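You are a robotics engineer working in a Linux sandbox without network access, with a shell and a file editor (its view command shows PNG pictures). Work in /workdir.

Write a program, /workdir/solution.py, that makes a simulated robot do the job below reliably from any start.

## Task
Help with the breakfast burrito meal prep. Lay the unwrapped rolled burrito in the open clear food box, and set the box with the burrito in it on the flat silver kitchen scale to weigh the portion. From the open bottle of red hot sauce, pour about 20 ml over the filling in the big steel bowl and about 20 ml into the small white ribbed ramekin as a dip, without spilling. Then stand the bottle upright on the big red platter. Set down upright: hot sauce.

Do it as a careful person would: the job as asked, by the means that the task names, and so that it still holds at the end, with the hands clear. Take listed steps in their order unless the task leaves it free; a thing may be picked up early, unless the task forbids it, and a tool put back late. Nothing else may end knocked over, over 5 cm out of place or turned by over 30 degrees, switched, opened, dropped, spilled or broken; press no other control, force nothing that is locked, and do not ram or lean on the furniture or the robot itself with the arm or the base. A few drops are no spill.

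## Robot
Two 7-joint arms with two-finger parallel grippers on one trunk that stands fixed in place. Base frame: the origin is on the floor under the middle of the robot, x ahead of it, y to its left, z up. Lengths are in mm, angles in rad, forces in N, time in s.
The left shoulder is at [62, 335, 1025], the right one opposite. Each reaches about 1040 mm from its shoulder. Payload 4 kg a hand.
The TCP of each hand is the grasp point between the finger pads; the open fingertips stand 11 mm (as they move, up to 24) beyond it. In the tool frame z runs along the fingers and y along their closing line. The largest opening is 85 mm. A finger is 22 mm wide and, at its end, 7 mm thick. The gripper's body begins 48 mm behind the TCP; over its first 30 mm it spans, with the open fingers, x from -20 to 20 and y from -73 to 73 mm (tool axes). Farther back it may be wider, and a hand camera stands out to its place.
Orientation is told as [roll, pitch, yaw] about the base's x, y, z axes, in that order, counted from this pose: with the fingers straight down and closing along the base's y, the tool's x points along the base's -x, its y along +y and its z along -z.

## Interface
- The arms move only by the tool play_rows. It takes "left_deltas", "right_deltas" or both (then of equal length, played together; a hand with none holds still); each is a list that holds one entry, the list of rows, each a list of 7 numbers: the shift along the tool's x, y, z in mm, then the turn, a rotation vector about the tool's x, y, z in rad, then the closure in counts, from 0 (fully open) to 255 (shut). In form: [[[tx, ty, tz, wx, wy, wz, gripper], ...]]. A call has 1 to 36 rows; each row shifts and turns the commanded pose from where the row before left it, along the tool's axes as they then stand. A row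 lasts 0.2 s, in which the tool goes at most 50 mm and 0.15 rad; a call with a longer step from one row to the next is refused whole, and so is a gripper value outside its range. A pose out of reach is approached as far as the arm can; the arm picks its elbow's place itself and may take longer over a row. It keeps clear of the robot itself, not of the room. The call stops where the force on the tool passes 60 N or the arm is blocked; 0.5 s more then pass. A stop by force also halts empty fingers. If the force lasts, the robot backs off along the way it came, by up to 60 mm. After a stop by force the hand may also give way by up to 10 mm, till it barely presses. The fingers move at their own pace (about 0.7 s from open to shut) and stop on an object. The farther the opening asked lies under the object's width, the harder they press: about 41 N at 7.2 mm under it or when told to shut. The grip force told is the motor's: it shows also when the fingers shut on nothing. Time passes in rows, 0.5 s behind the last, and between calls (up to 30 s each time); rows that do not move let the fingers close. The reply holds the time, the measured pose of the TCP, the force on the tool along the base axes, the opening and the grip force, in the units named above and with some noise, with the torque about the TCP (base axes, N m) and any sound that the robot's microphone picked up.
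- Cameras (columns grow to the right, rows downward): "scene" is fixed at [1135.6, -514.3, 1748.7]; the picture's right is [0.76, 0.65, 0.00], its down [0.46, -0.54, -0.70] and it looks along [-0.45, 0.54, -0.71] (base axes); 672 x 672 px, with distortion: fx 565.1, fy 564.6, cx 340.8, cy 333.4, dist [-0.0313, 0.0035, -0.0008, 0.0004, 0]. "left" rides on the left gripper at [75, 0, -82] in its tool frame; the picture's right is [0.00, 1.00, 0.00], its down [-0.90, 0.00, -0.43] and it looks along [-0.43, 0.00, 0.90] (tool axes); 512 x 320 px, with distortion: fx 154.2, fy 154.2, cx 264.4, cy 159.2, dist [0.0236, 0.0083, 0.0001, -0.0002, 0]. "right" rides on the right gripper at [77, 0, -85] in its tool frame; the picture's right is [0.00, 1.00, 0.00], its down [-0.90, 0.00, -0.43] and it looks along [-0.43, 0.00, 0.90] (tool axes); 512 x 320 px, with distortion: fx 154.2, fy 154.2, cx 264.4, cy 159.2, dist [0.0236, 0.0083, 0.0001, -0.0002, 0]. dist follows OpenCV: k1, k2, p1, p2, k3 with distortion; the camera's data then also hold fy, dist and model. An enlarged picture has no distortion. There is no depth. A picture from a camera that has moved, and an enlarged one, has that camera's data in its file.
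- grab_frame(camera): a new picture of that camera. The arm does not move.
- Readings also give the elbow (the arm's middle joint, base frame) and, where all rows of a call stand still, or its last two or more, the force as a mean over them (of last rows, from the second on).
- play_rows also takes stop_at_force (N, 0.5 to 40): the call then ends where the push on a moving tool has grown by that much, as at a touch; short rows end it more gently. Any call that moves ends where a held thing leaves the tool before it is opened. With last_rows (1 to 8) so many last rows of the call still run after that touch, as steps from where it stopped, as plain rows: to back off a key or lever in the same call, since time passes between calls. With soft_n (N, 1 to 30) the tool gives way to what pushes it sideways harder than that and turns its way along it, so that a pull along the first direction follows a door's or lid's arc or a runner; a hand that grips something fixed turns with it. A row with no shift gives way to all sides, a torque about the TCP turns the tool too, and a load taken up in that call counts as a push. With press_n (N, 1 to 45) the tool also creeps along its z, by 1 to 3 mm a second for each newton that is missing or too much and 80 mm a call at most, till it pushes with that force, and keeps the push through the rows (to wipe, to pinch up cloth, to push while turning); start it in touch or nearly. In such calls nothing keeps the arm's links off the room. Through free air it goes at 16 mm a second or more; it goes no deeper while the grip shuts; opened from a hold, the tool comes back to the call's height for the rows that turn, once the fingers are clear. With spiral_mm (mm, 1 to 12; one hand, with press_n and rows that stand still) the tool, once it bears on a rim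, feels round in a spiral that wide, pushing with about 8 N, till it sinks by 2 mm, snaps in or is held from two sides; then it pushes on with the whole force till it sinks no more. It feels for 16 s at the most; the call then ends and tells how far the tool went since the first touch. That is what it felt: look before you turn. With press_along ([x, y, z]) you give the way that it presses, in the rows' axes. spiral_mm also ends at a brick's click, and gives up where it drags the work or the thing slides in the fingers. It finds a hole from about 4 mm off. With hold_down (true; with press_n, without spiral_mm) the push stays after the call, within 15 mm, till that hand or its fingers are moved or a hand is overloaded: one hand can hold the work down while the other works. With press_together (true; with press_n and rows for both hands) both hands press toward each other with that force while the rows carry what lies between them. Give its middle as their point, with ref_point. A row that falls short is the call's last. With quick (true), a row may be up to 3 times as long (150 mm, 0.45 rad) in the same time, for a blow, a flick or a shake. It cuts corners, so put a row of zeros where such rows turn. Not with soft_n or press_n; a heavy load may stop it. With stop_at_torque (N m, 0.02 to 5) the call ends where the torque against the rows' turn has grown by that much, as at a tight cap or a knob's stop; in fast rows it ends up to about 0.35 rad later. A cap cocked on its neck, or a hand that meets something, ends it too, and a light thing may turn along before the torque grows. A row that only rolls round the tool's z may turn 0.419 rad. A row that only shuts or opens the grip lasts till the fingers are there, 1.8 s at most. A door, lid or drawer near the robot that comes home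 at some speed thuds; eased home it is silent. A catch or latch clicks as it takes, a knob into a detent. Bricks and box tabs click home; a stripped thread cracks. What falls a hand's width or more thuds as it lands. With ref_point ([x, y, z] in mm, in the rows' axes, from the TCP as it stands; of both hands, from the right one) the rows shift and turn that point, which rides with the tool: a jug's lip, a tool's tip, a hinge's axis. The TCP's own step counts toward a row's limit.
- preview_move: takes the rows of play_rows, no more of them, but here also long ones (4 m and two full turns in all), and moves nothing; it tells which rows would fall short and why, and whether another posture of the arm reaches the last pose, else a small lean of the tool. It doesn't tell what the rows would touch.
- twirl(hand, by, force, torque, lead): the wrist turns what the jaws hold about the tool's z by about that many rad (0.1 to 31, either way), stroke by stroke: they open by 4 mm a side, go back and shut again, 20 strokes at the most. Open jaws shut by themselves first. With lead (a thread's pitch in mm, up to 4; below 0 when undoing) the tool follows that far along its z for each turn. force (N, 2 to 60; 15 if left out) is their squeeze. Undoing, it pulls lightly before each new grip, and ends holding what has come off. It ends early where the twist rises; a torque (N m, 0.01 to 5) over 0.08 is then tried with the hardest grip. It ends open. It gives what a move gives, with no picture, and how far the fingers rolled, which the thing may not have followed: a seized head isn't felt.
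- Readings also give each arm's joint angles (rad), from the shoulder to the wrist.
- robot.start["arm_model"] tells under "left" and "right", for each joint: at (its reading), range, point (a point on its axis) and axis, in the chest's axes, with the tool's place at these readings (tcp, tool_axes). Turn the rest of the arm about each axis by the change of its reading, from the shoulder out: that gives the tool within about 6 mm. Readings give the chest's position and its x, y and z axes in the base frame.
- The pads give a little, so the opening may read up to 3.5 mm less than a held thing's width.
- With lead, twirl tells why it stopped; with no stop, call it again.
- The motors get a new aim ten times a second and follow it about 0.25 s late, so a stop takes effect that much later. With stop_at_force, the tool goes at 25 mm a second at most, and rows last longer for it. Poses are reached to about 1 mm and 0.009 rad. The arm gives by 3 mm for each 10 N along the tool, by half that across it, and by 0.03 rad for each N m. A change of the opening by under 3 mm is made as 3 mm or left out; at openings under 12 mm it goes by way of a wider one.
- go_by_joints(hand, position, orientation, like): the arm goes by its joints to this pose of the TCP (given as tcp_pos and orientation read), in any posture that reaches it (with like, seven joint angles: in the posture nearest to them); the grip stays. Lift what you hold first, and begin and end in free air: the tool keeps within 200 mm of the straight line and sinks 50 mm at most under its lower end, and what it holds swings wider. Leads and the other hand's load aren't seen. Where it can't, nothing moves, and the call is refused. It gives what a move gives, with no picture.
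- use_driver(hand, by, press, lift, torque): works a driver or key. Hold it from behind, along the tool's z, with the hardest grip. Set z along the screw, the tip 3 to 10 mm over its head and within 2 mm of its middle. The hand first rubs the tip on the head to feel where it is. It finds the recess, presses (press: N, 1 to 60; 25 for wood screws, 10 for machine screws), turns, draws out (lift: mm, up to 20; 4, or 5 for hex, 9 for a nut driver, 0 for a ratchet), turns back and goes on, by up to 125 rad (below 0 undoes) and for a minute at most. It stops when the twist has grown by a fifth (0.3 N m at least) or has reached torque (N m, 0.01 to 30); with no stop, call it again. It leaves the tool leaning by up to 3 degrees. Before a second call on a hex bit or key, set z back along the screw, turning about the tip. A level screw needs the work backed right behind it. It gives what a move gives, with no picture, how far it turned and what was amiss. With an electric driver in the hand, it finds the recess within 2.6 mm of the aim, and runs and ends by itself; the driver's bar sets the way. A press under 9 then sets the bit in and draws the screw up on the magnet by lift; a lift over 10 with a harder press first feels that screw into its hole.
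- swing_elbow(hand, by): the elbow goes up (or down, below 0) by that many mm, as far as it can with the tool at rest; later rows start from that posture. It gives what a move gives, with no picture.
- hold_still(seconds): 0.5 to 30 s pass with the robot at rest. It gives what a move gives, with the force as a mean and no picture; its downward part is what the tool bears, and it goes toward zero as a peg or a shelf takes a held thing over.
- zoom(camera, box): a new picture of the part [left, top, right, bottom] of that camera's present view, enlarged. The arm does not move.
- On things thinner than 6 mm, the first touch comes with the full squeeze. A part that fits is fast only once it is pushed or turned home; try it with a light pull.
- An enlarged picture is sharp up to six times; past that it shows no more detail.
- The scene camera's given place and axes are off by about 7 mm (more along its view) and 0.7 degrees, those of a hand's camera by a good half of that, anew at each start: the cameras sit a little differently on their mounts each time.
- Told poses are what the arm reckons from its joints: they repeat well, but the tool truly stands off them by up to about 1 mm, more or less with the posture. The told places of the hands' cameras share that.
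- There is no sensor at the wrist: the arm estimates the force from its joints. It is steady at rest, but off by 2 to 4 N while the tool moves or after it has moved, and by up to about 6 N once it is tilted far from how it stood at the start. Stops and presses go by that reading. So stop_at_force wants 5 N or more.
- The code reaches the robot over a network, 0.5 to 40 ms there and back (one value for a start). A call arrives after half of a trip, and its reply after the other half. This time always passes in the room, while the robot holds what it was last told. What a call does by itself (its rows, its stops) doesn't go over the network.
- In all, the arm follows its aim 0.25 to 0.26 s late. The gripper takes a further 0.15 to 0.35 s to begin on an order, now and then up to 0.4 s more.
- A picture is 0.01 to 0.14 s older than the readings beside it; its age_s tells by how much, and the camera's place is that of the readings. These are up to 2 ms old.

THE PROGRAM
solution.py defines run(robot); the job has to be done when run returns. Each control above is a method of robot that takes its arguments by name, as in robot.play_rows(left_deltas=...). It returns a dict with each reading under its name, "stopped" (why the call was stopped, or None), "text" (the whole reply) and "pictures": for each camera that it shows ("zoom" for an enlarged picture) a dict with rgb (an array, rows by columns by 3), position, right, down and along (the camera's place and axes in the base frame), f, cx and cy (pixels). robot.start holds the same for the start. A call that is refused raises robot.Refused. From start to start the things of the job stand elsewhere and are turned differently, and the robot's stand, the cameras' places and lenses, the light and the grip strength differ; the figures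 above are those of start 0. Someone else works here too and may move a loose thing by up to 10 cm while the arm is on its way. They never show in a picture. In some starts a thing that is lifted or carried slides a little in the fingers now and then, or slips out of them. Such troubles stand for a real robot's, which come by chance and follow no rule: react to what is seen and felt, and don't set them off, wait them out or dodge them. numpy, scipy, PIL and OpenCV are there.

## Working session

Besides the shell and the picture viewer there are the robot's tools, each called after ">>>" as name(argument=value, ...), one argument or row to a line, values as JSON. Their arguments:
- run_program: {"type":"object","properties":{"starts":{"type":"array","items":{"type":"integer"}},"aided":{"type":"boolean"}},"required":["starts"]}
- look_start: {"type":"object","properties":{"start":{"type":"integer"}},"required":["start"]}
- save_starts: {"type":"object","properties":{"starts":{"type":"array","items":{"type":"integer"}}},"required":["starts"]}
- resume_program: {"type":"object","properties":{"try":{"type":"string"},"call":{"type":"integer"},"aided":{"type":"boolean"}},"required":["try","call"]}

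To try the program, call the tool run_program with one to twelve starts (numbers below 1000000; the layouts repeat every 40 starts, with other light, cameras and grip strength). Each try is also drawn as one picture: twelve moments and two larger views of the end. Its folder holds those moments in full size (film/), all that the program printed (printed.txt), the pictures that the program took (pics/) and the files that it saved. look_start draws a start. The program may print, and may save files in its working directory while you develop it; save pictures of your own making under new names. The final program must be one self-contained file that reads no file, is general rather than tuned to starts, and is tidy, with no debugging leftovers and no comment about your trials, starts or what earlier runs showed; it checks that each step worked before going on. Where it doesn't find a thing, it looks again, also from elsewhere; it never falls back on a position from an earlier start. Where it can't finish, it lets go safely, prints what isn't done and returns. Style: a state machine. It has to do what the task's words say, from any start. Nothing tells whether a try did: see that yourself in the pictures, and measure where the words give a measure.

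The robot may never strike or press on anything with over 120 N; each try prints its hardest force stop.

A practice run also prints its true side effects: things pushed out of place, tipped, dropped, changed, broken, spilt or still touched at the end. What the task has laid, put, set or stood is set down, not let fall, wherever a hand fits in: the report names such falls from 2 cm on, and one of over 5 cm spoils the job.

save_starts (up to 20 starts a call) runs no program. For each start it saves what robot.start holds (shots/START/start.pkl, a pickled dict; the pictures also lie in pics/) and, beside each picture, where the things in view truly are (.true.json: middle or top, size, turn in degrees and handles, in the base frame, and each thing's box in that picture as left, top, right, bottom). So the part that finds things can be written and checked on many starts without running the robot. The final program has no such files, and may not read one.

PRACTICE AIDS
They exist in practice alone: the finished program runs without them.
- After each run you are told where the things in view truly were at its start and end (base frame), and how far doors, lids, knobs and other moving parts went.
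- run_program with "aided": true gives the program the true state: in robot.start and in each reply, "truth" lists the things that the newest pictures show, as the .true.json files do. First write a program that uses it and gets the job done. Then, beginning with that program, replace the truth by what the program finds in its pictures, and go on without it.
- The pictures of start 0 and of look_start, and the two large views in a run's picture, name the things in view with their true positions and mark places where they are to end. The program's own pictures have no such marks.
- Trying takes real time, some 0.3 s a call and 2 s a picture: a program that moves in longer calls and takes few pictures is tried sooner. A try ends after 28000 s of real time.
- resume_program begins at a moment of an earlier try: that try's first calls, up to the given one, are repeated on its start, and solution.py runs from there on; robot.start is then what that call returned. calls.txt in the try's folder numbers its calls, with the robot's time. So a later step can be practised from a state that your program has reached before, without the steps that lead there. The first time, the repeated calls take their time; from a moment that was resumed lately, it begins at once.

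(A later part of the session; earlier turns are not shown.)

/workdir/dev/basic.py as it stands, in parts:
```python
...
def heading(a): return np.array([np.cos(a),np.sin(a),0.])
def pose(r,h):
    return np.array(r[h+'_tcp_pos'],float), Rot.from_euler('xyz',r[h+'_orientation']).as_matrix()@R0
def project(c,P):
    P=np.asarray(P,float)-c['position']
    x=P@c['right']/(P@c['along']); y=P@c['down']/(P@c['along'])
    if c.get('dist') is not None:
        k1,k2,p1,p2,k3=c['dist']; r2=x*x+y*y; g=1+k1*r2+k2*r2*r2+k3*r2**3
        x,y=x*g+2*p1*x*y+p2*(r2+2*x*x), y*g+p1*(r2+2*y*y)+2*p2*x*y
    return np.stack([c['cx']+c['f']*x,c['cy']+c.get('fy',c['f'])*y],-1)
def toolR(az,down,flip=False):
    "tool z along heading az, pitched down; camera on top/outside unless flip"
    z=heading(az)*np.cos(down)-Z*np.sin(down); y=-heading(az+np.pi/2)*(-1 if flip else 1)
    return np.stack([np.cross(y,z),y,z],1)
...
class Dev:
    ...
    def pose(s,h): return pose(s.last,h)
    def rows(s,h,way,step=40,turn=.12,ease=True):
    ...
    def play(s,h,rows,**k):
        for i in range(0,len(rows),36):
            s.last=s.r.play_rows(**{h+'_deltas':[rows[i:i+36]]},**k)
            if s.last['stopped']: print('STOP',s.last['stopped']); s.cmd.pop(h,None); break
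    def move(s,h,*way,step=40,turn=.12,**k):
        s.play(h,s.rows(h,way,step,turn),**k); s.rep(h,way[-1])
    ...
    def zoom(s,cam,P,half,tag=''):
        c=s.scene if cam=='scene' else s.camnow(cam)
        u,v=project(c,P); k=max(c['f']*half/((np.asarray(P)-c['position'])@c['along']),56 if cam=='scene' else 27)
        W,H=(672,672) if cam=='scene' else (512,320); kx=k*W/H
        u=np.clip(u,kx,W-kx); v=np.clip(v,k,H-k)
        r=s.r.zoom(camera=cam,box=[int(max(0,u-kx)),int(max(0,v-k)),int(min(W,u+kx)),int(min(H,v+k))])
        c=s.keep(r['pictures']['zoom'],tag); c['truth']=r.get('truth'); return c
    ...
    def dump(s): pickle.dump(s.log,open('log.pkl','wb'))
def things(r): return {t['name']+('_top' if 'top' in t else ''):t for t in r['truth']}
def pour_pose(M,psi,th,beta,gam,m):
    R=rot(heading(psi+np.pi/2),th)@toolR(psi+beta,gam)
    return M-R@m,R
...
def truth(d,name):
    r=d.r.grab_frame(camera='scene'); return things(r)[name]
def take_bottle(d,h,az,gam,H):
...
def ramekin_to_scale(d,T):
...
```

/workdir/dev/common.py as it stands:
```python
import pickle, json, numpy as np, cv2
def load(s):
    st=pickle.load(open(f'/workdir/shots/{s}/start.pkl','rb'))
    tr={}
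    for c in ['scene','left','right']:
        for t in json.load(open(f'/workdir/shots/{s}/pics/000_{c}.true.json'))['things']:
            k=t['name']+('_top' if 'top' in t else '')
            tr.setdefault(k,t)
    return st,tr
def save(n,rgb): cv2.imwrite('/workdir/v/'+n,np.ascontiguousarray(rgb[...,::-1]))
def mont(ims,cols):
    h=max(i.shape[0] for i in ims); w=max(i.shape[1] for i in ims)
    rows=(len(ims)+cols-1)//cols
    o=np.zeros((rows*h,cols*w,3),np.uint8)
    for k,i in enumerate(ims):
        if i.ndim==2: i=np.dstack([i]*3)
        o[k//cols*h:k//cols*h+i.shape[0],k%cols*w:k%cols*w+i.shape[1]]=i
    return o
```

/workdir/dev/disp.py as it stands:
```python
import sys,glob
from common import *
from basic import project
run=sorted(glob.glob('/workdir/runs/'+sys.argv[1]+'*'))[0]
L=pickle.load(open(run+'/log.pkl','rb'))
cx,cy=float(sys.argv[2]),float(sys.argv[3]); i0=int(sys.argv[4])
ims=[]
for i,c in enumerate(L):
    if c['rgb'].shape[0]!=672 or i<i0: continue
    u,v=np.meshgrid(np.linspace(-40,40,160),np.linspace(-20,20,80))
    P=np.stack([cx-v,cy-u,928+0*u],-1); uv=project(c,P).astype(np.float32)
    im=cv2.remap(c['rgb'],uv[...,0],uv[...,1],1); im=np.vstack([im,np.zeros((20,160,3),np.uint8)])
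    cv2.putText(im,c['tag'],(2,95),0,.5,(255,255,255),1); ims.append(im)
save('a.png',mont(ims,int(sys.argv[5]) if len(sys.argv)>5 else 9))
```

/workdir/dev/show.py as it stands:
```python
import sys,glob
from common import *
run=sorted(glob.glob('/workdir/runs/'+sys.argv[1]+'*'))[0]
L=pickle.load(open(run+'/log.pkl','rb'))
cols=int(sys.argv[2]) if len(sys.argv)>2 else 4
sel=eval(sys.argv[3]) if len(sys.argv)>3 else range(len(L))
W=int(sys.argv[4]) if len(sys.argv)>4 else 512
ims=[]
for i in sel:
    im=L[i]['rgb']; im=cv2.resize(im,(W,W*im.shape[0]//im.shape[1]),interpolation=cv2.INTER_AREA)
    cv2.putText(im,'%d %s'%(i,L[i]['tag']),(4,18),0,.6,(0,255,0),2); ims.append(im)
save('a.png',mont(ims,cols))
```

View /workdir/v/a.png

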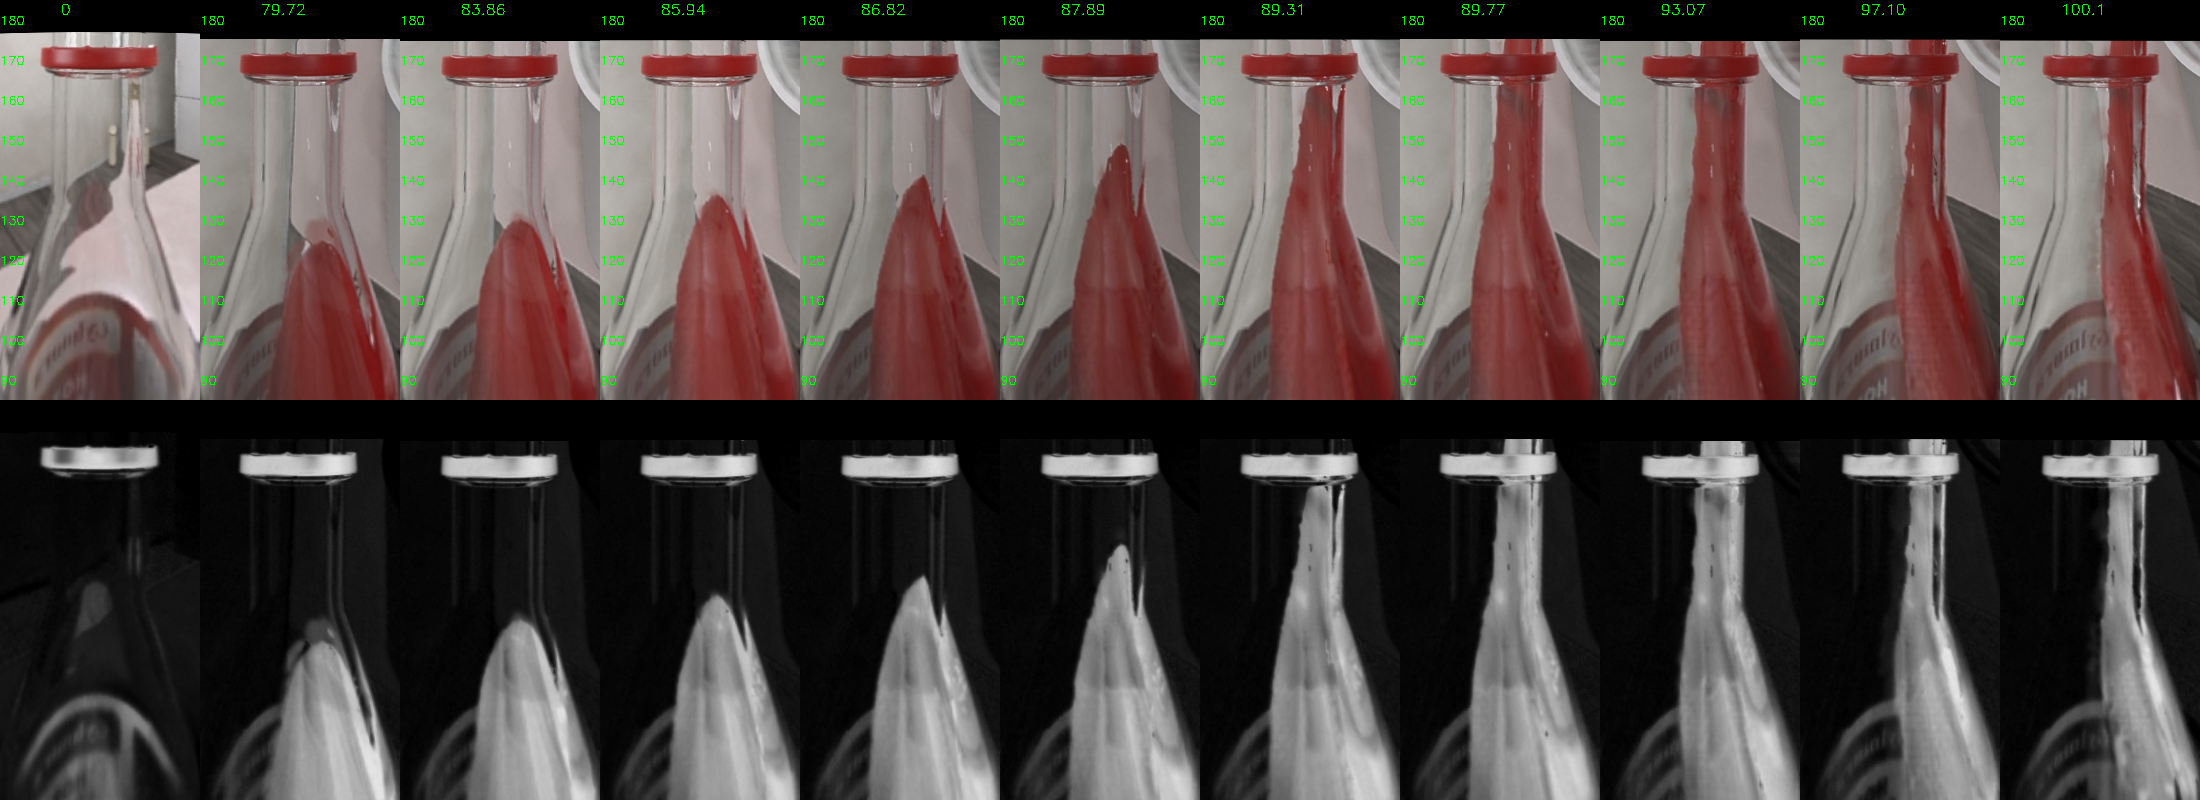

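```bash
cd /workdir; cat > dev/e1.py <<'E'
def neck(c,p,R,gam,H):
    up=R@[np.cos(gam),0,-np.sin(gam)]; side=R[:,1]
    hs=np.arange(185,95,-.25); hh,ss=np.meshgrid(hs,np.arange(-25,25,.25),indexing='ij')
    P=p+(hh-H)[...,None]*up+ss[...,None]*side
    uv=project(c,P).astype(np.float32); im=cv2.remap(c['rgb'],uv[...,0],uv[...,1],1)
    f=cv2.GaussianBlur(im.astype(np.float32),(0,0),1); red=(f[...,0]-f[...,1:].max(2))/(f[...,0]+10)>.36
    wd=red.sum(1)*.25; rows=np.flatnonzero((wd>22)&(hs>150)); col=hs[rows].mean() if len(rows) else 169
    red[hs>col-7]=0
    n,lab=cv2.connectedComponents(red.astype(np.uint8)); ids=np.unique(lab[hs<112]); m=np.isin(lab,ids[ids>0])
    rr=np.flatnonzero(m.sum(1)>=3); tip=hs[rr[0]] if len(rr) else 95
    return col,col-tip,m[(hs<col-10)&(hs>col-30)].sum(1).mean()*.25
def run(robot):
    d=Dev(robot); T=things(robot.start)
    sc=ramekin_to_scale(d,T)
    d.move('left',(np.array([450,560,1200.]),toolR(0,rad(70))))
    h='right'; gam=rad(15); H=80
    m,ax=take_bottle(d,h,rad(10),gam,H); print(m,ax)
    ram=np.array(truth(d,'ramekin')['centre']); ram[2]=928
    psi=rad(-25); beta=rad(75)
    def P(th):
        t=rad(th); z=max(100,183*np.cos(t)+23*np.sin(t)+70)
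        return pour_pose(ram-heading(psi)*8+Z*z,psi,t,beta,gam,m)
    def tilt():
        p,R=d.pose(h); return deg(np.arccos((R@ax)[2]))
    def look(tag):
        p,R=d.pose(h); c=d.zoom(h,p+R@m*.75,36,'%.2f t%.1f'%(tilt(),d.last['time'])); r=neck(c,p,R,gam,H)
        print('NECK',tag,'t %.2f th %.2f collar %.1f D %.1f W %.1f'%(d.last['time'],tilt(),*r)); return r
    def disp():
        d.zoom('scene',ram+[-60,0,20],90,'%.2f t%.1f'%(tilt(),d.last['time']))
    def go(th):
        d.play(h,d.rows(h,[P(th)],40,.06,False)); print('GO t %.2f th %.2f'%(d.last['time'],tilt()))
    d.move(h,P(0)); look('up')
    d.move(h,*[P(t) for t in range(10,81,10)],turn=.08); th=80
    for k in range(3):
        for j in range(25):
            col,D,W=look('creep')
            if D<22: break
            th+=2 if D>41 else 1 if D>33 else .6
            go(th)
        disp()
        th+=(3.5,3,4)[k]; go(th)
        for s in (.5,1,1,1,2,2,3,4,5):
            disp(); d.last=robot.hold_still(seconds=s)
            if s in (.5,3,5): look('flow')
        disp(); th-=6; go(th); disp()
    d.move(h,*[P(t) for t in range(80,-1,-10)],turn=.08); disp()
    d.zoom('scene',ram+Z*20,50,'end')
    d.dump()
E
cat dev/basic.py dev/e1.py > solution.py
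```

```text
(no output)
```

>>> run_program(
  starts=[3,5,7],
  aided=true,
)

```text
start 3: the program crashed; ended at 0 s after 2 calls; force stops 0; side effects: none; picture: runs/011_start3/film.png
truly, at the start (base frame, mm): rolled burrito middle [766.0, 72.0, 932.0]; food box top [833.0, 313.0, 914.0], turned -106.0 degrees; food box middle [833.0, 313.0, 940.0], turned -106.0 degrees; kitchen scale pan top [648.0, 310.0, 928.0], turned -90.0 degrees; hot sauce bottle middle [699.0, -268.0, 1001.0], turned 141.0 degrees; steel mixing bowl middle [1004.0, -157.0, 963.0], turned 180.0 degrees; ramekin middle [930.0, 100.0, 933.0], turned 180.0 degrees; red platter top [664.0, -19.0, 914.0], turned 180.0 degrees; kitchen scale tare button middle [544.0, 255.0, 929.0], slid to -0.0 (shut 0.0, open 2.0); lid middle [600.0, -280.0, 919.0], turned 180.0 degrees; kitchen scale middle [630.0, 310.0, 919.0], turned -90.0 degrees
truly, at the end (base frame, mm): rolled burrito middle [766.0, 72.0, 932.0]; food box top [833.0, 313.0, 914.0], turned -106.0 degrees; food box middle [833.0, 313.0, 940.0], turned -106.0 degrees; kitchen scale pan top [648.0, 310.0, 928.0], turned -90.0 degrees; hot sauce bottle middle [699.0, -268.0, 1001.0], turned 141.0 degrees; steel mixing bowl middle [1004.0, -157.0, 963.0], turned 180.0 degrees; ramekin middle [930.0, 100.0, 933.0], turned 180.0 degrees; red platter top [664.0, -19.0, 914.0], turned 180.0 degrees; kitchen scale tare button middle [544.0, 255.0, 929.0], slid to -0.0 (shut 0.0, open 2.0); lid middle [600.0, -280.0, 919.0], turned 180.0 degrees; kitchen scale middle [630.0, 310.0, 919.0], turned -90.0 degrees
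truly, parts that move: kitchen scale tare button slides from 0 (shut) to 2 (open) mm: -0 at the start, -0 to -0 on the way, -0 at the end
like [ 0.2   1.21  0.    0.   -0.03  1.32  0.05]
Traceback (most recent call last):
  File "solution.py", line 133, in run
    sc=ramekin_to_scale(d,T)
  File "solution.py", line 113, in ramekin_to_scale
    if k==0: d.joints(h,g+Z*100,R)
             ~~~~~~~~^^^^^^^^^^^^^
  File "solution.py", line 60, in joints
    s.last=s.r.go_by_joints(hand=h,position=list(map(float,p)),orientation=list(map(float,Rot.from_matrix(R@R0.T).as_euler('xyz'))),like=list(map(float,q))); s.rep(h,(p,R))
           ~~~~~~~~~~~~~~~~^^^^^^^^^^^^^^^^^^^^^^^^^^^^^^^^^^^^^^^^^^^^^^^^^^^^^^^^^^^^^^^^^^^^^^^^^^^^^^^^^^^^^^^^^^^^^^^^^^^^^^^^^^^^^^^^^^^^^^^^^^^^^^^^^
Refused: it found no way there; nothing moved

start 5: the program crashed; ended at 0 s after 2 calls; force stops 0; side effects: none; picture: runs/011_start5/film.png
truly, at the start (base frame, mm): rolled burrito middle [716.0, 72.0, 932.0]; food box top [878.0, 443.0, 914.0], turned -21.0 degrees; food box middle [878.0, 443.0, 940.0], turned -21.0 degrees; kitchen scale pan top [598.0, 310.0, 928.0], turned -90.0 degrees; hot sauce bottle middle [681.0, -311.0, 1001.0], turned 55.0 degrees; steel mixing bowl middle [954.0, -157.0, 963.0], turned 180.0 degrees; ramekin middle [970.0, 276.0, 933.0], turned 45.0 degrees; red platter top [614.0, -19.0, 914.0], turned 180.0 degrees; kitchen scale tare button middle [494.0, 255.0, 929.0], slid to -0.0 (shut 0.0, open 2.0); kitchen scale middle [580.0, 310.0, 919.0], turned -90.0 degrees; lid middle [550.0, -280.0, 919.0], turned 180.0 degrees; red platter middle [614.0, 1.0, 922.0], turned 180.0 degrees
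truly, at the end (base frame, mm): rolled burrito middle [716.0, 72.0, 932.0]; food box top [878.0, 443.0, 914.0], turned -21.0 degrees; food box middle [878.0, 443.0, 940.0], turned -21.0 degrees; kitchen scale pan top [598.0, 310.0, 928.0], turned -90.0 degrees; hot sauce bottle middle [681.0, -311.0, 1001.0], turned 55.0 degrees; steel mixing bowl middle [954.0, -157.0, 963.0], turned 180.0 degrees; ramekin middle [970.0, 276.0, 933.0], turned 45.0 degrees; red platter top [614.0, -19.0, 914.0], turned 180.0 degrees; kitchen scale tare button middle [494.0, 255.0, 929.0], slid to -0.0 (shut 0.0, open 2.0); kitchen scale middle [580.0, 310.0, 919.0], turned -90.0 degrees; lid middle [550.0, -280.0, 919.0], turned 180.0 degrees; red platter middle [614.0, 1.0, 922.0], turned 180.0 degrees
truly, parts that move: kitchen scale tare button slides from 0 (shut) to 2 (open) mm: -0 at the start, -0 to -0 on the way, -0 at the end
like [ 0.    1.21  0.    0.   -0.03  1.32  0.05]
Traceback (most recent call last):
  File "solution.py", line 133, in run
    sc=ramekin_to_scale(d,T)
  File "solution.py", line 113, in ramekin_to_scale
    if k==0: d.joints(h,g+Z*100,R)
             ~~~~~~~~^^^^^^^^^^^^^
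  File "solution.py", line 60, in joints
    s.last=s.r.go_by_joints(hand=h,position=list(map(float,p)),orientation=list(map(float,Rot.from_matrix(R@R0.T).as_euler('xyz'))),like=list(map(float,q))); s.rep(h,(p,R))
           ~~~~~~~~~~~~~~~~^^^^^^^^^^^^^^^^^^^^^^^^^^^^^^^^^^^^^^^^^^^^^^^^^^^^^^^^^^^^^^^^^^^^^^^^^^^^^^^^^^^^^^^^^^^^^^^^^^^^^^^^^^^^^^^^^^^^^^^^^^^^^^^^^
Refused: it found no way there; nothing moved

start 7: the program ran to its end; ended at 151 s after 142 calls; force stops 0; side effects: ramekin was pushed out of place; hot sauce is still touched; picture: runs/011_start7/film.png
truly, at the start (base frame, mm): rolled burrito middle [716.0, 122.0, 932.0]; food box top [854.0, 441.0, 914.0], turned -91.0 degrees; food box middle [854.0, 441.0, 940.0], turned -91.0 degrees; kitchen scale pan top [598.0, 360.0, 928.0], turned -90.0 degrees; hot sauce bottle middle [681.0, -254.0, 1001.0], turned 168.0 degrees; steel mixing bowl middle [954.0, -107.0, 963.0], turned 180.0 degrees; ramekin middle [872.0, 182.0, 933.0], turned -76.0 degrees; red platter top [614.0, 31.0, 914.0], turned 180.0 degrees; kitchen scale tare button middle [494.0, 305.0, 929.0], slid to -0.0 (shut 0.0, open 2.0); lid middle [550.0, -230.0, 919.0], turned 180.0 degrees; red platter middle [614.0, 51.0, 922.0], turned 180.0 degrees; kitchen scale middle [580.0, 360.0, 919.0], turned -90.0 degrees
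truly, at the end (base frame, mm): rolled burrito middle [716.0, 122.0, 932.0]; food box top [854.0, 441.0, 914.0], turned -91.0 degrees; food box middle [854.0, 441.0, 940.0], turned -91.0 degrees; kitchen scale pan top [598.0, 360.0, 928.0], turned -90.0 degrees; hot sauce bottle middle [592.0, 367.0, 1087.0], turned -151.0 degrees; steel mixing bowl middle [954.0, -107.0, 963.0], turned 180.0 degrees; ramekin middle [601.0, 362.0, 951.0], turned -74.0 degrees; red platter top [614.0, 31.0, 914.0], turned 180.0 degrees; kitchen scale middle [580.0, 360.0, 919.0], turned -90.0 degrees; kitchen scale tare button middle [494.0, 305.0, 929.0], slid to -0.0 (shut 0.0, open 2.0); red platter middle [614.0, 51.0, 922.0], turned 180.0 degrees; island right drawer middle [730.0, 422.0, 752.0], slid to 0.0 (shut 0.0, open 360.0)
truly, parts that move: kitchen scale tare button slides from 0 (shut) to 2 (open) mm: -0 at the start, -0 to -0 on the way, -0 at the end; island right drawer slides from 0 (shut) to 360 (open) mm: 0 at the start, 0 to 0 on the way, 0 at the end
 0.5, -2.1] w 44.9 43.6 []
[100.125   0.536 -27.379] [ 0.965 -0.001 -0.262]
t44.4 r [ 592.6  366.7 1074.4] F [-2.2, -0.4, -1.7] w 44.9 43.0 []
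NECK up t 44.40 th 0.25 collar 173.5 D 57.2 W 0.0
t49.0 r [ 500.7  409.6 1033.4] F [-0.2, -0.7, -0.2] w 44.9 43.2 []
NECK creep t 49.00 th 79.96 collar 173.6 D 42.6 W 0.0
GO t 49.80 th 81.87
NECK creep t 49.80 th 81.87 collar 173.6 D 43.6 W 0.0
GO t 50.60 th 84.08
NECK creep t 50.60 th 84.08 collar 174.1 D 40.4 W 0.0
GO t 51.40 th 85.09
NECK creep t 51.40 th 85.09 collar 173.6 D 39.1 W 0.0
GO t 52.20 th 86.15
NECK creep t 52.20 th 86.15 collar 174.0 D 37.0 W 0.0
GO t 53.10 th 86.98
NECK creep t 53.10 th 86.98 collar 173.2 D 33.5 W 0.0
GO t 53.90 th 87.98
NECK creep t 53.90 th 87.98 collar 173.8 D 30.8 W 0.0
GO t 54.70 th 88.45
NECK creep t 54.70 th 88.45 collar 173.8 D 26.0 W 0.4
GO t 55.50 th 88.95
NECK creep t 55.50 th 88.95 collar 173.4 D 17.6 W 1.7
GO t 56.50 th 92.58
NECK flow t 57.60 th 92.58 collar 173.6 D 7.1 W 5.5
NECK flow t 71.20 th 92.58 collar 173.4 D 7.1 W 3.4
NECK flow t 81.30 th 92.58 collar 173.5 D 7.0 W 3.4
GO t 82.40 th 86.61
NECK creep t 82.40 th 86.61 collar 174.1 D 38.1 W 0.0
GO t 83.20 th 87.75
NECK creep t 83.20 th 87.75 collar 173.5 D 39.5 W 0.0
GO t 84.00 th 88.68
NECK creep t 84.00 th 88.68 collar 173.9 D 38.6 W 0.0
GO t 84.80 th 89.62
NECK creep t 84.80 th 89.62 collar 173.6 D 35.9 W 0.0
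GO t 85.60 th 90.55
NECK creep t 85.60 th 90.55 collar 173.4 D 33.1 W 0.0
GO t 86.40 th 91.68
NECK creep t 86.40 th 91.68 collar 173.4 D 27.1 W 0.3
GO t 87.20 th 92.12
NECK creep t 87.20 th 92.12 collar 173.6 D 7.1 W 3.0
GO t 88.20 th 95.01
NECK flow t 89.30 th 94.95 collar 173.4 D 7.1 W 4.1
NECK flow t 102.90 th 94.95 collar 173.4 D 7.1 W 2.6
NECK flow t 113.20 th 94.95 collar 173.4 D 7.1 W 2.4
GO t 114.20 th 89.25
NECK creep t 114.20 th 89.25 collar 173.6 D 42.6 W 0.0
GO t 115.10 th 91.07
NECK creep t 115.10 th 91.07 collar 173.6 D 42.4 W 0.0
GO t 115.90 th 93.05
NECK creep t 115.90 th 93.05 collar 173.5 D 37.8 W 0.0
GO t 116.70 th 94.00
NECK creep t 116.70 th 94.00 collar 173.6 D 32.9 W 0.0
GO t 117.50 th 94.95
NECK creep t 117.50 th 94.95 collar 173.4 D 30.1 W 0.0
GO t 118.20 th 95.34
NECK creep t 118.20 th 95.34 collar 173.6 D 7.1 W 2.3
GO t 119.30 th 99.16
NECK flow t 120.40 th 99.16 collar 173.4 D 7.1 W 3.2
NECK flow t 134.00 th 99.16 collar 173.4 D 7.1 W 1.6
NECK flow t 144.20 th 99.16 collar 173.4 D 7.1 W 1.5
GO t 145.20 th 93.64
t150.4 r [ 592.2  366.9 1074. ] F [-1.5, 0.2, -0.1] w 44.9 42.5 []
```

```bash
cd /workdir/dev; python disp.py 011_start7 494 365 0 12; python show.py 011_start7 6 "[i for i,c in enumerate(L) if c['rgb'].shape[0]==320][:36]" 320; cp ../v/a.png ../v/b.png;  python disp.py 011_start7 494 365 0 12
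```

```text
(no output)
```

View /workdir/v/a.png

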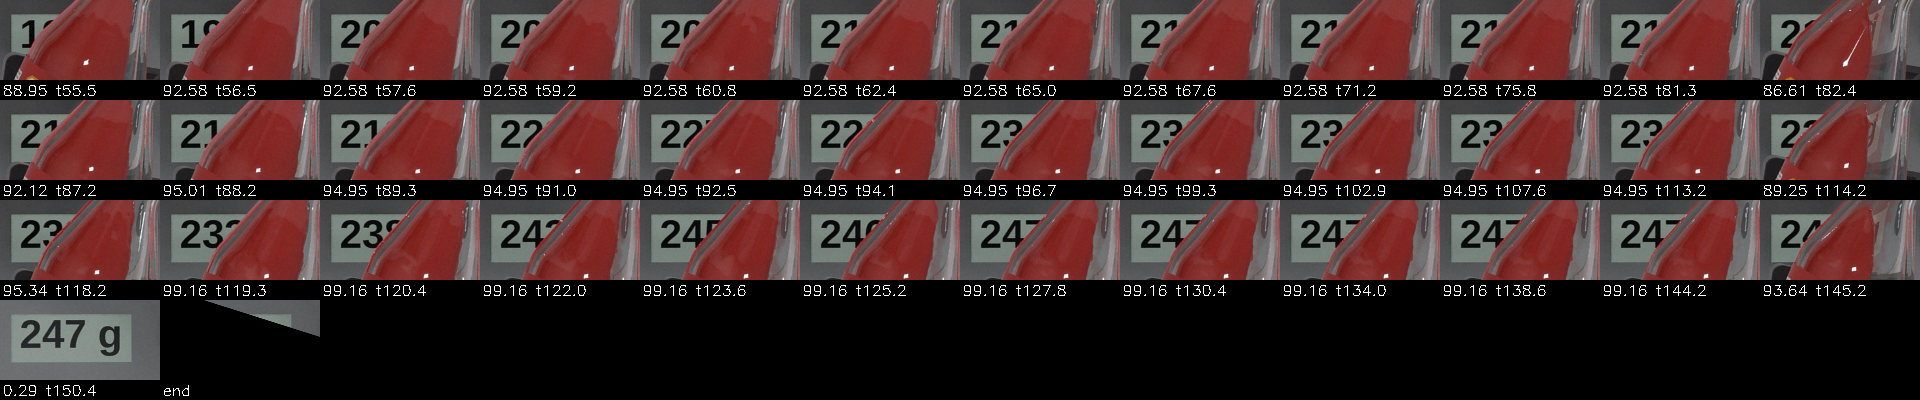

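View /workdir/v/b.png

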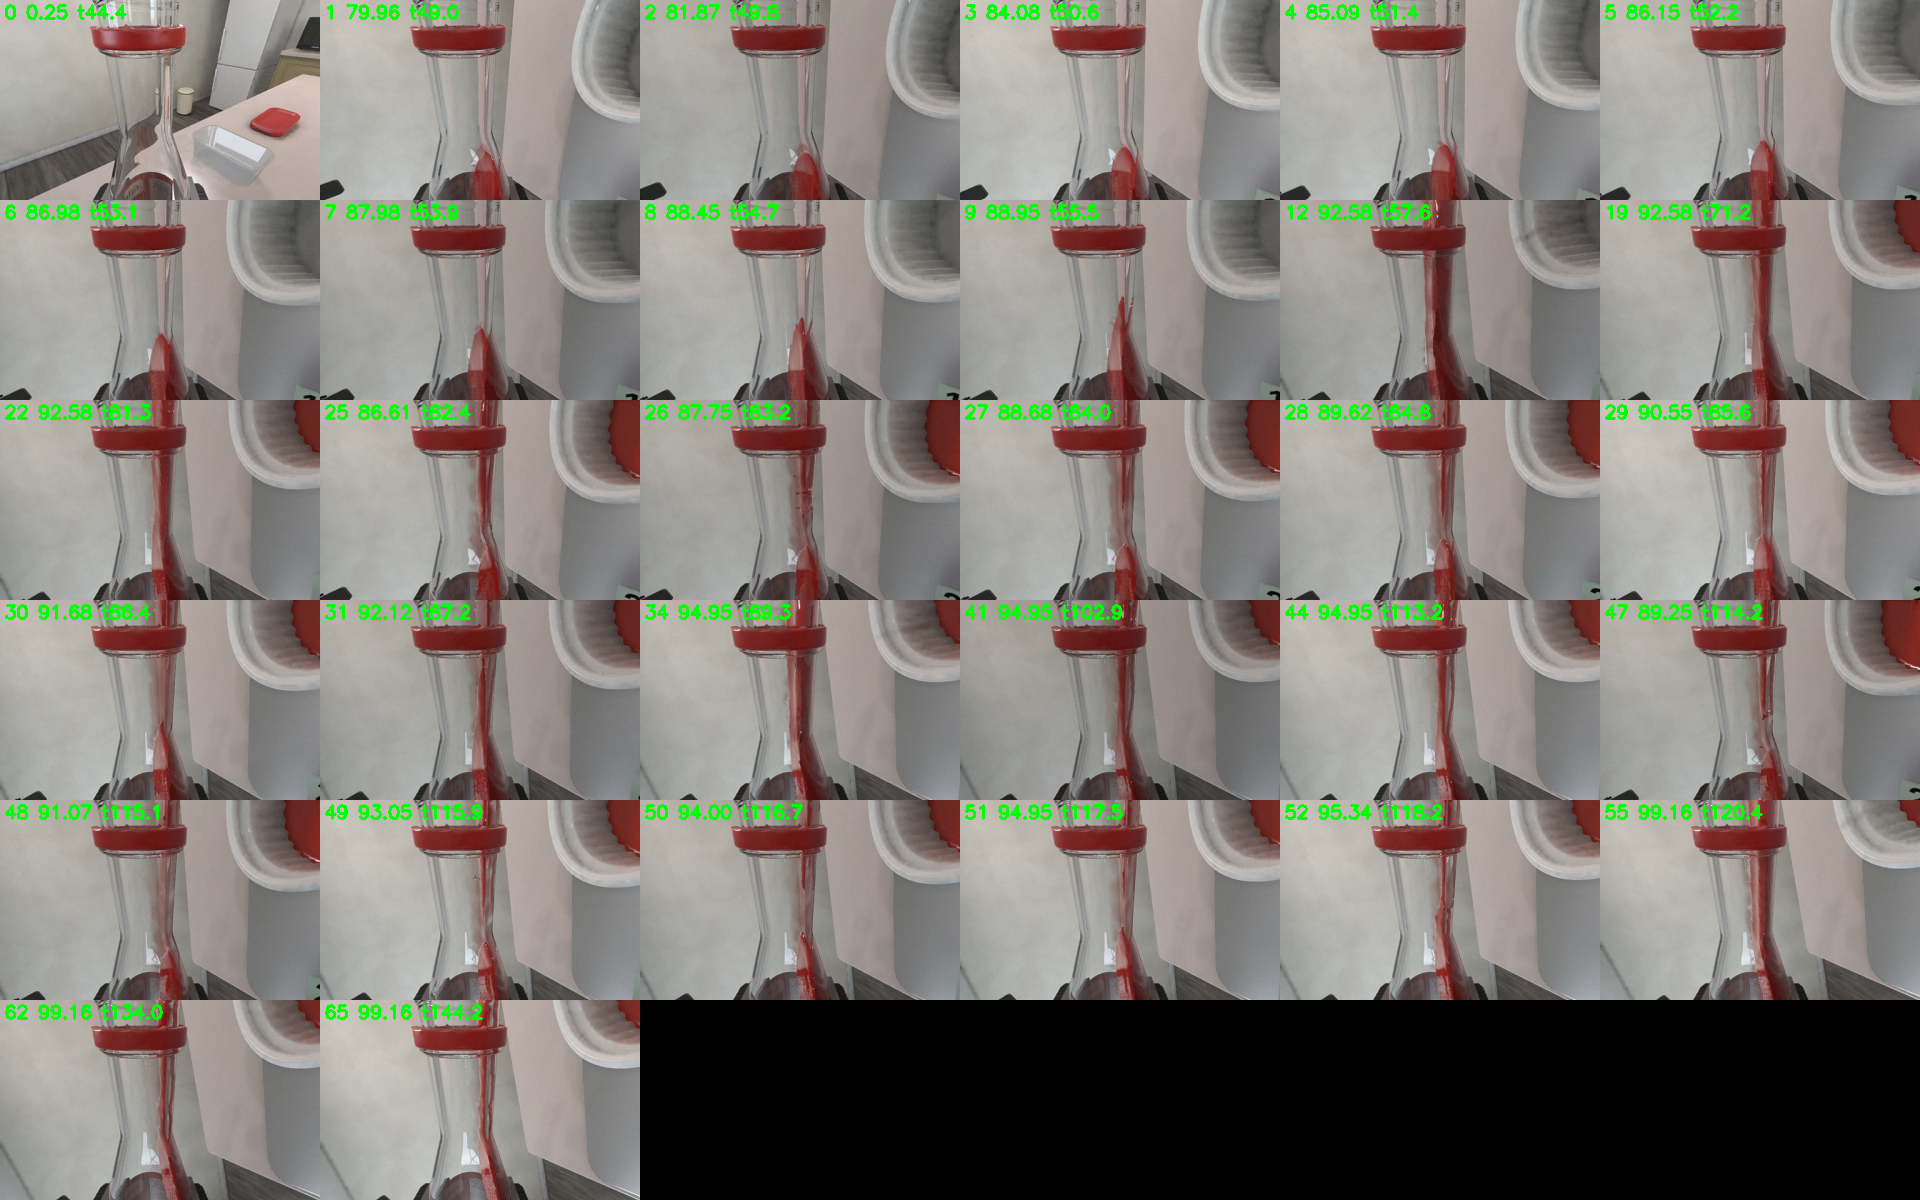

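```bash
cd /workdir/src && cat > b_vision.py <<'E'


# ---------------------------------------------------------------------- vision

def redness(rgb):
    """About 0.7 on sauce and red plastic, near 0 on everything pale."""
    red, green, blue = np.moveaxis(rgb, -1, 0)
    return (red - green - np.abs(green - blue) / 2) / (red + 10)


def ramp(values, low, high):
    return np.clip((values - low) / (high - low), 0, 1)


def edge_map(rgb, grain):
    """Edges as complex numbers: twice their direction, and a strength up to 1."""
    level = cv2.GaussianBlur(np.log(rgb + 20), (0, 0), max(0.7, 1.2 / grain))
    slope = (cv2.Sobel(level, -1, 1, 0) + 1j * cv2.Sobel(level, -1, 0, 1)) / (8 * grain)
    return (slope ** 2).mean(axis=2) / ((np.abs(slope) ** 2).mean(axis=2) + 0.006 ** 2)


def warm_map(rgb, grain):
    red, green, blue = np.moveaxis(rgb, -1, 0)
    return ramp((green - blue) / (green + 10), 0.15, 0.35) * (red > green)


def pale_map(rgb, grain):
    colourless = ramp(rgb.min(axis=2) / (rgb.max(axis=2) + 5), 0.45, 0.65)
    return colourless * ramp(rgb.max(axis=2), 40, 70)


CUES = {
    "edge": edge_map,
    "busy": lambda rgb, grain: np.abs(edge_map(rgb, grain)),
    "red": lambda rgb, grain: ramp(redness(rgb), 0.25, 0.45),
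    "warm": warm_map,
    "pale": pale_map,
}


class View:
    """A picture with its camera."""

    def __init__(self, picture):
        self.camera = picture
        self.rgb = np.asarray(picture["rgb"], np.float32)
        self.position = np.array(picture["position"], float)
        self.axes = np.array([picture[key] for key in ("right", "down", "along")], float)
        self.seen = np.ones(self.rgb.shape[:2], np.float32)

    def project(self, points):
        """The pixels of the points; those out of view come to lie outside the picture."""
        x, y, depth = np.moveaxis((points - self.position) @ self.axes.T, -1, 0)
        x, y = (np.clip(value / np.maximum(depth, 1e-3), -3, 3) for value in (x, y))
        if self.camera.get("dist") is not None:
            k1, k2, p1, p2, k3 = self.camera["dist"]
            r2 = np.minimum(x * x + y * y, 5)
            gain = 1 + k1 * r2 + k2 * r2 ** 2 + k3 * r2 ** 3
            x, y = (x * gain + 2 * p1 * x * y + p2 * (r2 + 2 * x * x),
                    y * gain + 2 * p2 * x * y + p1 * (r2 + 2 * y * y))
        f = self.camera["f"]
        return np.stack([self.camera["cx"] + f * x, self.camera["cy"] + self.camera.get("fy", f) * y], -1)

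    def sample(self, points):
        """The colours at a grid of points, and whether each of them is in sight."""
        pixels = self.project(points).astype(np.float32)
        return (cv2.remap(self.rgb, pixels, None, cv2.INTER_LINEAR, borderMode=cv2.BORDER_REPLICATE),
                cv2.remap(self.seen, pixels, None, cv2.INTER_NEAREST))

    def from_above(self, centre, cells, grain):
        """The level plane through centre, with x along the columns and y along the rows."""
        x, y = np.meshgrid(*[np.arange(-cells, cells + 1) * grain] * 2)
        return self.sample(centre + np.stack([x, y, 0 * x], -1))


class Trait(NamedTuple):
    """A cue that is expected (or, weighted below 0, is not) at points on one level of a thing."""
    cue: str
    height: float
    weight: float
    points: np.ndarray
    normals: np.ndarray = None


def outline(height, weight, size, corner):
    return Trait("edge", height, weight, *oblong(size, corner, 1.5))


def circle(height, weight, radius):
    return outline(height, weight, (2 * radius, 2 * radius), radius)


def patch(cue, height, weight, size, corner, depth):
    """The band of that depth inside an oblong."""
    rings = [oblong(np.array(size) - 2 * inset, max(corner - inset, 0.1), 2)[0] for inset in np.arange(0, depth, 2.0)]
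    return Trait(cue, height, weight, np.vstack(rings))


def disc(cue, height, weight, outer, inner=0):
    return patch(cue, height, weight, (2 * outer, 2 * outer), outer, outer - inner)


class Model(NamedTuple):
    traits: list
    turns: bool         # whether its yaw is to be found
    enough: float       # the least score that counts as a find


MODELS = {
    "platter": Model([disc("red", 20, 1.0, 185), disc("red", 24, -0.6, 225, 205)], False, 0.5),
    "bowl": Model([disc("warm", FILLING - COUNTER, 0.6, 100), circle(BOWL_RIM - COUNTER, 0.5, BOWL_RADIUS - 3)],
                  False, 0.5),
    "scale": Model([outline(17, 1.0, SCALE_SIZE, 18), patch("busy", 18, -0.4, (140, 140), 10, 70),
                    patch("pale", 18, 0.2, (200, 150), 10, 75)], True, 0.5),
    "ramekin": Model([circle(RAMEKIN_HEIGHT - 2, 0.5, RAMEKIN_RADIUS), circle(RAMEKIN_HEIGHT - 2, 0.5, 38),
                      disc("pale", RAMEKIN_HEIGHT, 0.3, 44, 38)], False, 0.5),
    "box": Model([outline(BOX_HEIGHT - 2, 0.6, BOX_RIM, 24), outline(BOX_HEIGHT - 2, 0.3, (148, 76), 18),
                  outline(2, 0.3, BOX_FLOOR, 14)], True, 0.3),
    "burrito": Model([patch("pale", 24, 1.0, (96, 40), 14, 20), patch("red", 20, 0.5, (140, 85), 30, 12),
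                      outline(22, 0.3, BURRITO_SIZE, 16)], True, 0.9),
    "bottle": Model([disc("red", COLLAR_HEIGHT, 1.0, 14, 10), disc("red", COLLAR_HEIGHT, -0.7, 50, 36),
                     disc("red", 25, 0.5, 16), disc("red", 45, 0.3, 16)], False, 0.5),
}


def stamp(trait, yaw, grain):
    """The trait as a correlation kernel."""
    cells = (trait.points @ about(UP, yaw).T)[:, :2] / grain
    reach = int(np.linalg.norm(trait.points, axis=1).max() / grain) + 2
    values = np.full(len(cells), 1 / len(cells), complex)
    if trait.normals is not None:
        values *= np.exp(2j * (bearing(trait.normals.T) + yaw))
    kernel = np.zeros((2 * reach + 1, 2 * reach + 1), complex)
    corner = np.floor(cells).astype(int)
    for offset in product((0, 1), repeat=2):
        column, row = (corner + offset + reach).T
        np.add.at(kernel, (row, column), values * np.prod(1 - np.abs(cells - corner - offset), axis=1))
    return kernel


def correlate(cue, kernel):
    parts = (np.real, np.imag) if np.iscomplexobj(cue) else (np.real,)
    return sum(cv2.filter2D(part(cue).astype(np.float32), -1, part(kernel).astype(np.float32)) for part in parts)


def scores(view, model, centre, radius, grain, yaws):
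    """How well the model fits at each yaw and each cell of a square round the centre."""
    cells = int(radius / grain)
    total = np.zeros((len(yaws), 2 * cells + 1, 2 * cells + 1), np.float32)
    for trait in model.traits:
        border = int(np.linalg.norm(trait.points, axis=1).max() / grain) + 3
        rgb, seen = view.from_above(centre + UP * trait.height, cells + border, grain)
        cue = CUES[trait.cue](rgb, grain) * seen
        for layer, yaw in zip(total, yaws):
            layer += trait.weight * correlate(cue, stamp(trait, yaw, grain))[border:-border, border:-border]
    return total
E
cd ../dev; cat > vt.py <<'E'
import sys,time
from common import *
exec(open('../src/a_base.py').read()+open('../src/b_vision.py').read())
TN={'platter':'red platter','bowl':'steel mixing bowl','scale':'kitchen scale','ramekin':'ramekin','box':'food box','burrito':'rolled burrito','bottle':'hot sauce bottle'}
for name in sys.argv[1].split(','):
  m=MODELS[name]; out=[]; t0=time.time()
  for s in range(40):
    st,tr=load(s); v=View(st['pictures']['scene']); t=np.array(tr[TN[name]]['centre'])
    c=np.array([*tr['red platter']['centre'][:2],910.]); g=3; rad_=570
    yaws=np.arange(0,np.pi,rad(6)) if m.turns else [0]
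    S=scores(v,m,c,rad_,g,yaws).max(0); n=S.shape[0]//2
    x,y=np.meshgrid(*[np.arange(-n,n+1)*g]*2); d=np.hypot(x+c[0]-t[0],y+c[1]-t[1])
    a=np.where(d<60,S,-9); b=np.where(d>=80,S,-9); i=np.argmax(a); j=np.argmax(b)
    out.append((s,a.max(),b.max(),d.flat[i],x.flat[j],y.flat[j]))
  o=np.array(out); print(name,'%.1fs'%((time.time()-t0)/40),'true min/med %.2f %.2f'%(o[:,1].min(),np.median(o[:,1])),'false med/max %.2f %.2f'%(np.median(o[:,2]),o[:,2].max()),'err med/max %.0f %.0f'%(np.median(o[:,3]),o[:,3].max()),'wrong',int((o[:,2]>o[:,1]).sum()))
  for r in sorted(out,key=lambda r:r[1]-r[2])[:5]: print('    s%d true %.2f false %.2f err %.0f at %d %d'%r)
E
python vt.py platter,bowl,ramekin,bottle,scale,box,burrito
```

```text
Traceback (most recent call last):
  File "/workdir/dev/vt.py", line 8, in <module>
    st,tr=load(s); v=View(st['pictures']['scene']); t=np.array(tr[TN[name]]['centre'])
                                                               ~~^^^^^^^^^^
KeyError: 'red platter'
```

```bash
cd /workdir/dev; cat >> common.py <<'E'
_load=load
def load(s):
    st,tr=_load(s)
    if 'red platter' not in tr:
        t=tr['red platter_top']; a=np.radians(t['yaw']-90)
        tr['red platter']={'centre':[t['top'][0]+20*np.cos(a),t['top'][1]+20*np.sin(a),922],'yaw':t['yaw']}
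    return st,tr
E
python - <<'E'
from common import *
for s in range(40):
    st,tr=load(s)
    print(s,[k for k in ('red platter','steel mixing bowl','kitchen scale','ramekin','food box','rolled burrito','hot sauce bottle') if k not in tr],end='; ')
E
time python vt.py platter,bowl,ramekin,bottle,scale,box,burrito
```

```text
0 []; 1 []; 2 ['kitchen scale']; 3 []; 4 []; 5 []; 6 []; 7 []; 8 ['kitchen scale']; 9 []; 10 ['kitchen scale']; 11 ['kitchen scale']; 12 []; 13 []; 14 []; 15 ['kitchen scale']; 16 ['kitchen scale']; 17 []; 18 []; 19 []; 20 []; 21 []; 22 []; 23 []; 24 ['kitchen scale']; 25 []; 26 []; 27 []; 28 []; 29 []; 30 []; 31 []; 32 []; 33 []; 34 []; 35 []; 36 []; 37 []; 38 []; 39 []; platter 0.1s true min/med 0.88 0.94 false med/max 0.62 0.68 err med/max 15 35 wrong 0
    s21 true 0.89 false 0.68 err 12 at -69 -42
    s8 true 0.88 false 0.64 err 26 at 0 -84
    s9 true 0.90 false 0.65 err 19 at -51 -63
    s36 true 0.93 false 0.68 err 17 at -57 -57
    s0 true 0.93 false 0.65 err 20 at -60 -54
bowl 0.1s true min/med 0.59 0.91 false med/max 0.48 0.61 err med/max 13 53 wrong 0
    s9 true 0.59 false 0.45 err 37 at -159 162
    s8 true 0.92 false 0.61 err 48 at 420 -171
    s24 true 0.79 false 0.47 err 23 at 288 -96
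    s30 true 0.85 false 0.52 err 27 at 291 -93
    s15 true 0.88 false 0.53 err 53 at 279 -105
ramekin 0.1s true min/med 0.99 1.09 false med/max 0.71 0.86 err med/max 11 38 wrong 0
    s29 true 1.03 false 0.80 err 10 at 240 120
    s13 true 0.99 false 0.77 err 10 at 228 84
    s20 true 1.04 false 0.77 err 11 at 222 171
    s12 true 1.00 false 0.71 err 17 at -291 -69
    s15 true 1.08 false 0.77 err 35 at 192 321
bottle 0.1s true min/med 0.38 0.81 false med/max 1.59 1.77 err med/max 26 59 wrong 40
    s30 true 0.38 false 1.53 err 57 at 462 435
    s7 true 0.78 false 1.77 err 12 at 93 -111
    s3 true 0.76 false 1.74 err 7 at 93 -141
    s2 true 0.77 false 1.74 err 13 at -81 -42
    s34 true 0.67 false 1.62 err 28 at 63 165Traceback (most recent call last):
  File "/workdir/dev/vt.py", line 8, in <module>
    st,tr=load(s); v=View(st['pictures']['scene']); t=np.array(tr[TN[name]]['centre'])
                                                               ~~^^^^^^^^^^
KeyError: 'kitchen scale'

real	0m24.237s
user	0m22.442s
sys	0m3.079s
```

```bash
cd /workdir/dev; cat >> common.py <<'E'
_load2=load
def load(s):
    st,tr=_load2(s)
    if 'kitchen scale' not in tr:
        t=tr['kitchen scale pan_top']; a=np.radians(t['yaw']-90)
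        tr['kitchen scale']={'centre':[t['top'][0]+18*np.cos(a),t['top'][1]+18*np.sin(a),919],'yaw':t['yaw']}
    return st,tr
E
python - <<'E'
from common import *
from basic import project
ims=[]
for s in range(40):
    st,tr=load(s); c=st['pictures']['scene']; u,v=project(c,tr['hot sauce bottle']['centre'])
    im=cv2.getRectSubPix(c['rgb'],(90,130),(float(u),float(v))); im=cv2.resize(im,None,fx=2.2,fy=2.2,interpolation=cv2.INTER_CUBIC)
    cv2.putText(im,str(s),(2,16),0,.6,(0,255,0),2); ims.append(im)
save('a.png',mont(ims,10))
E
```

```text
(no output)
```

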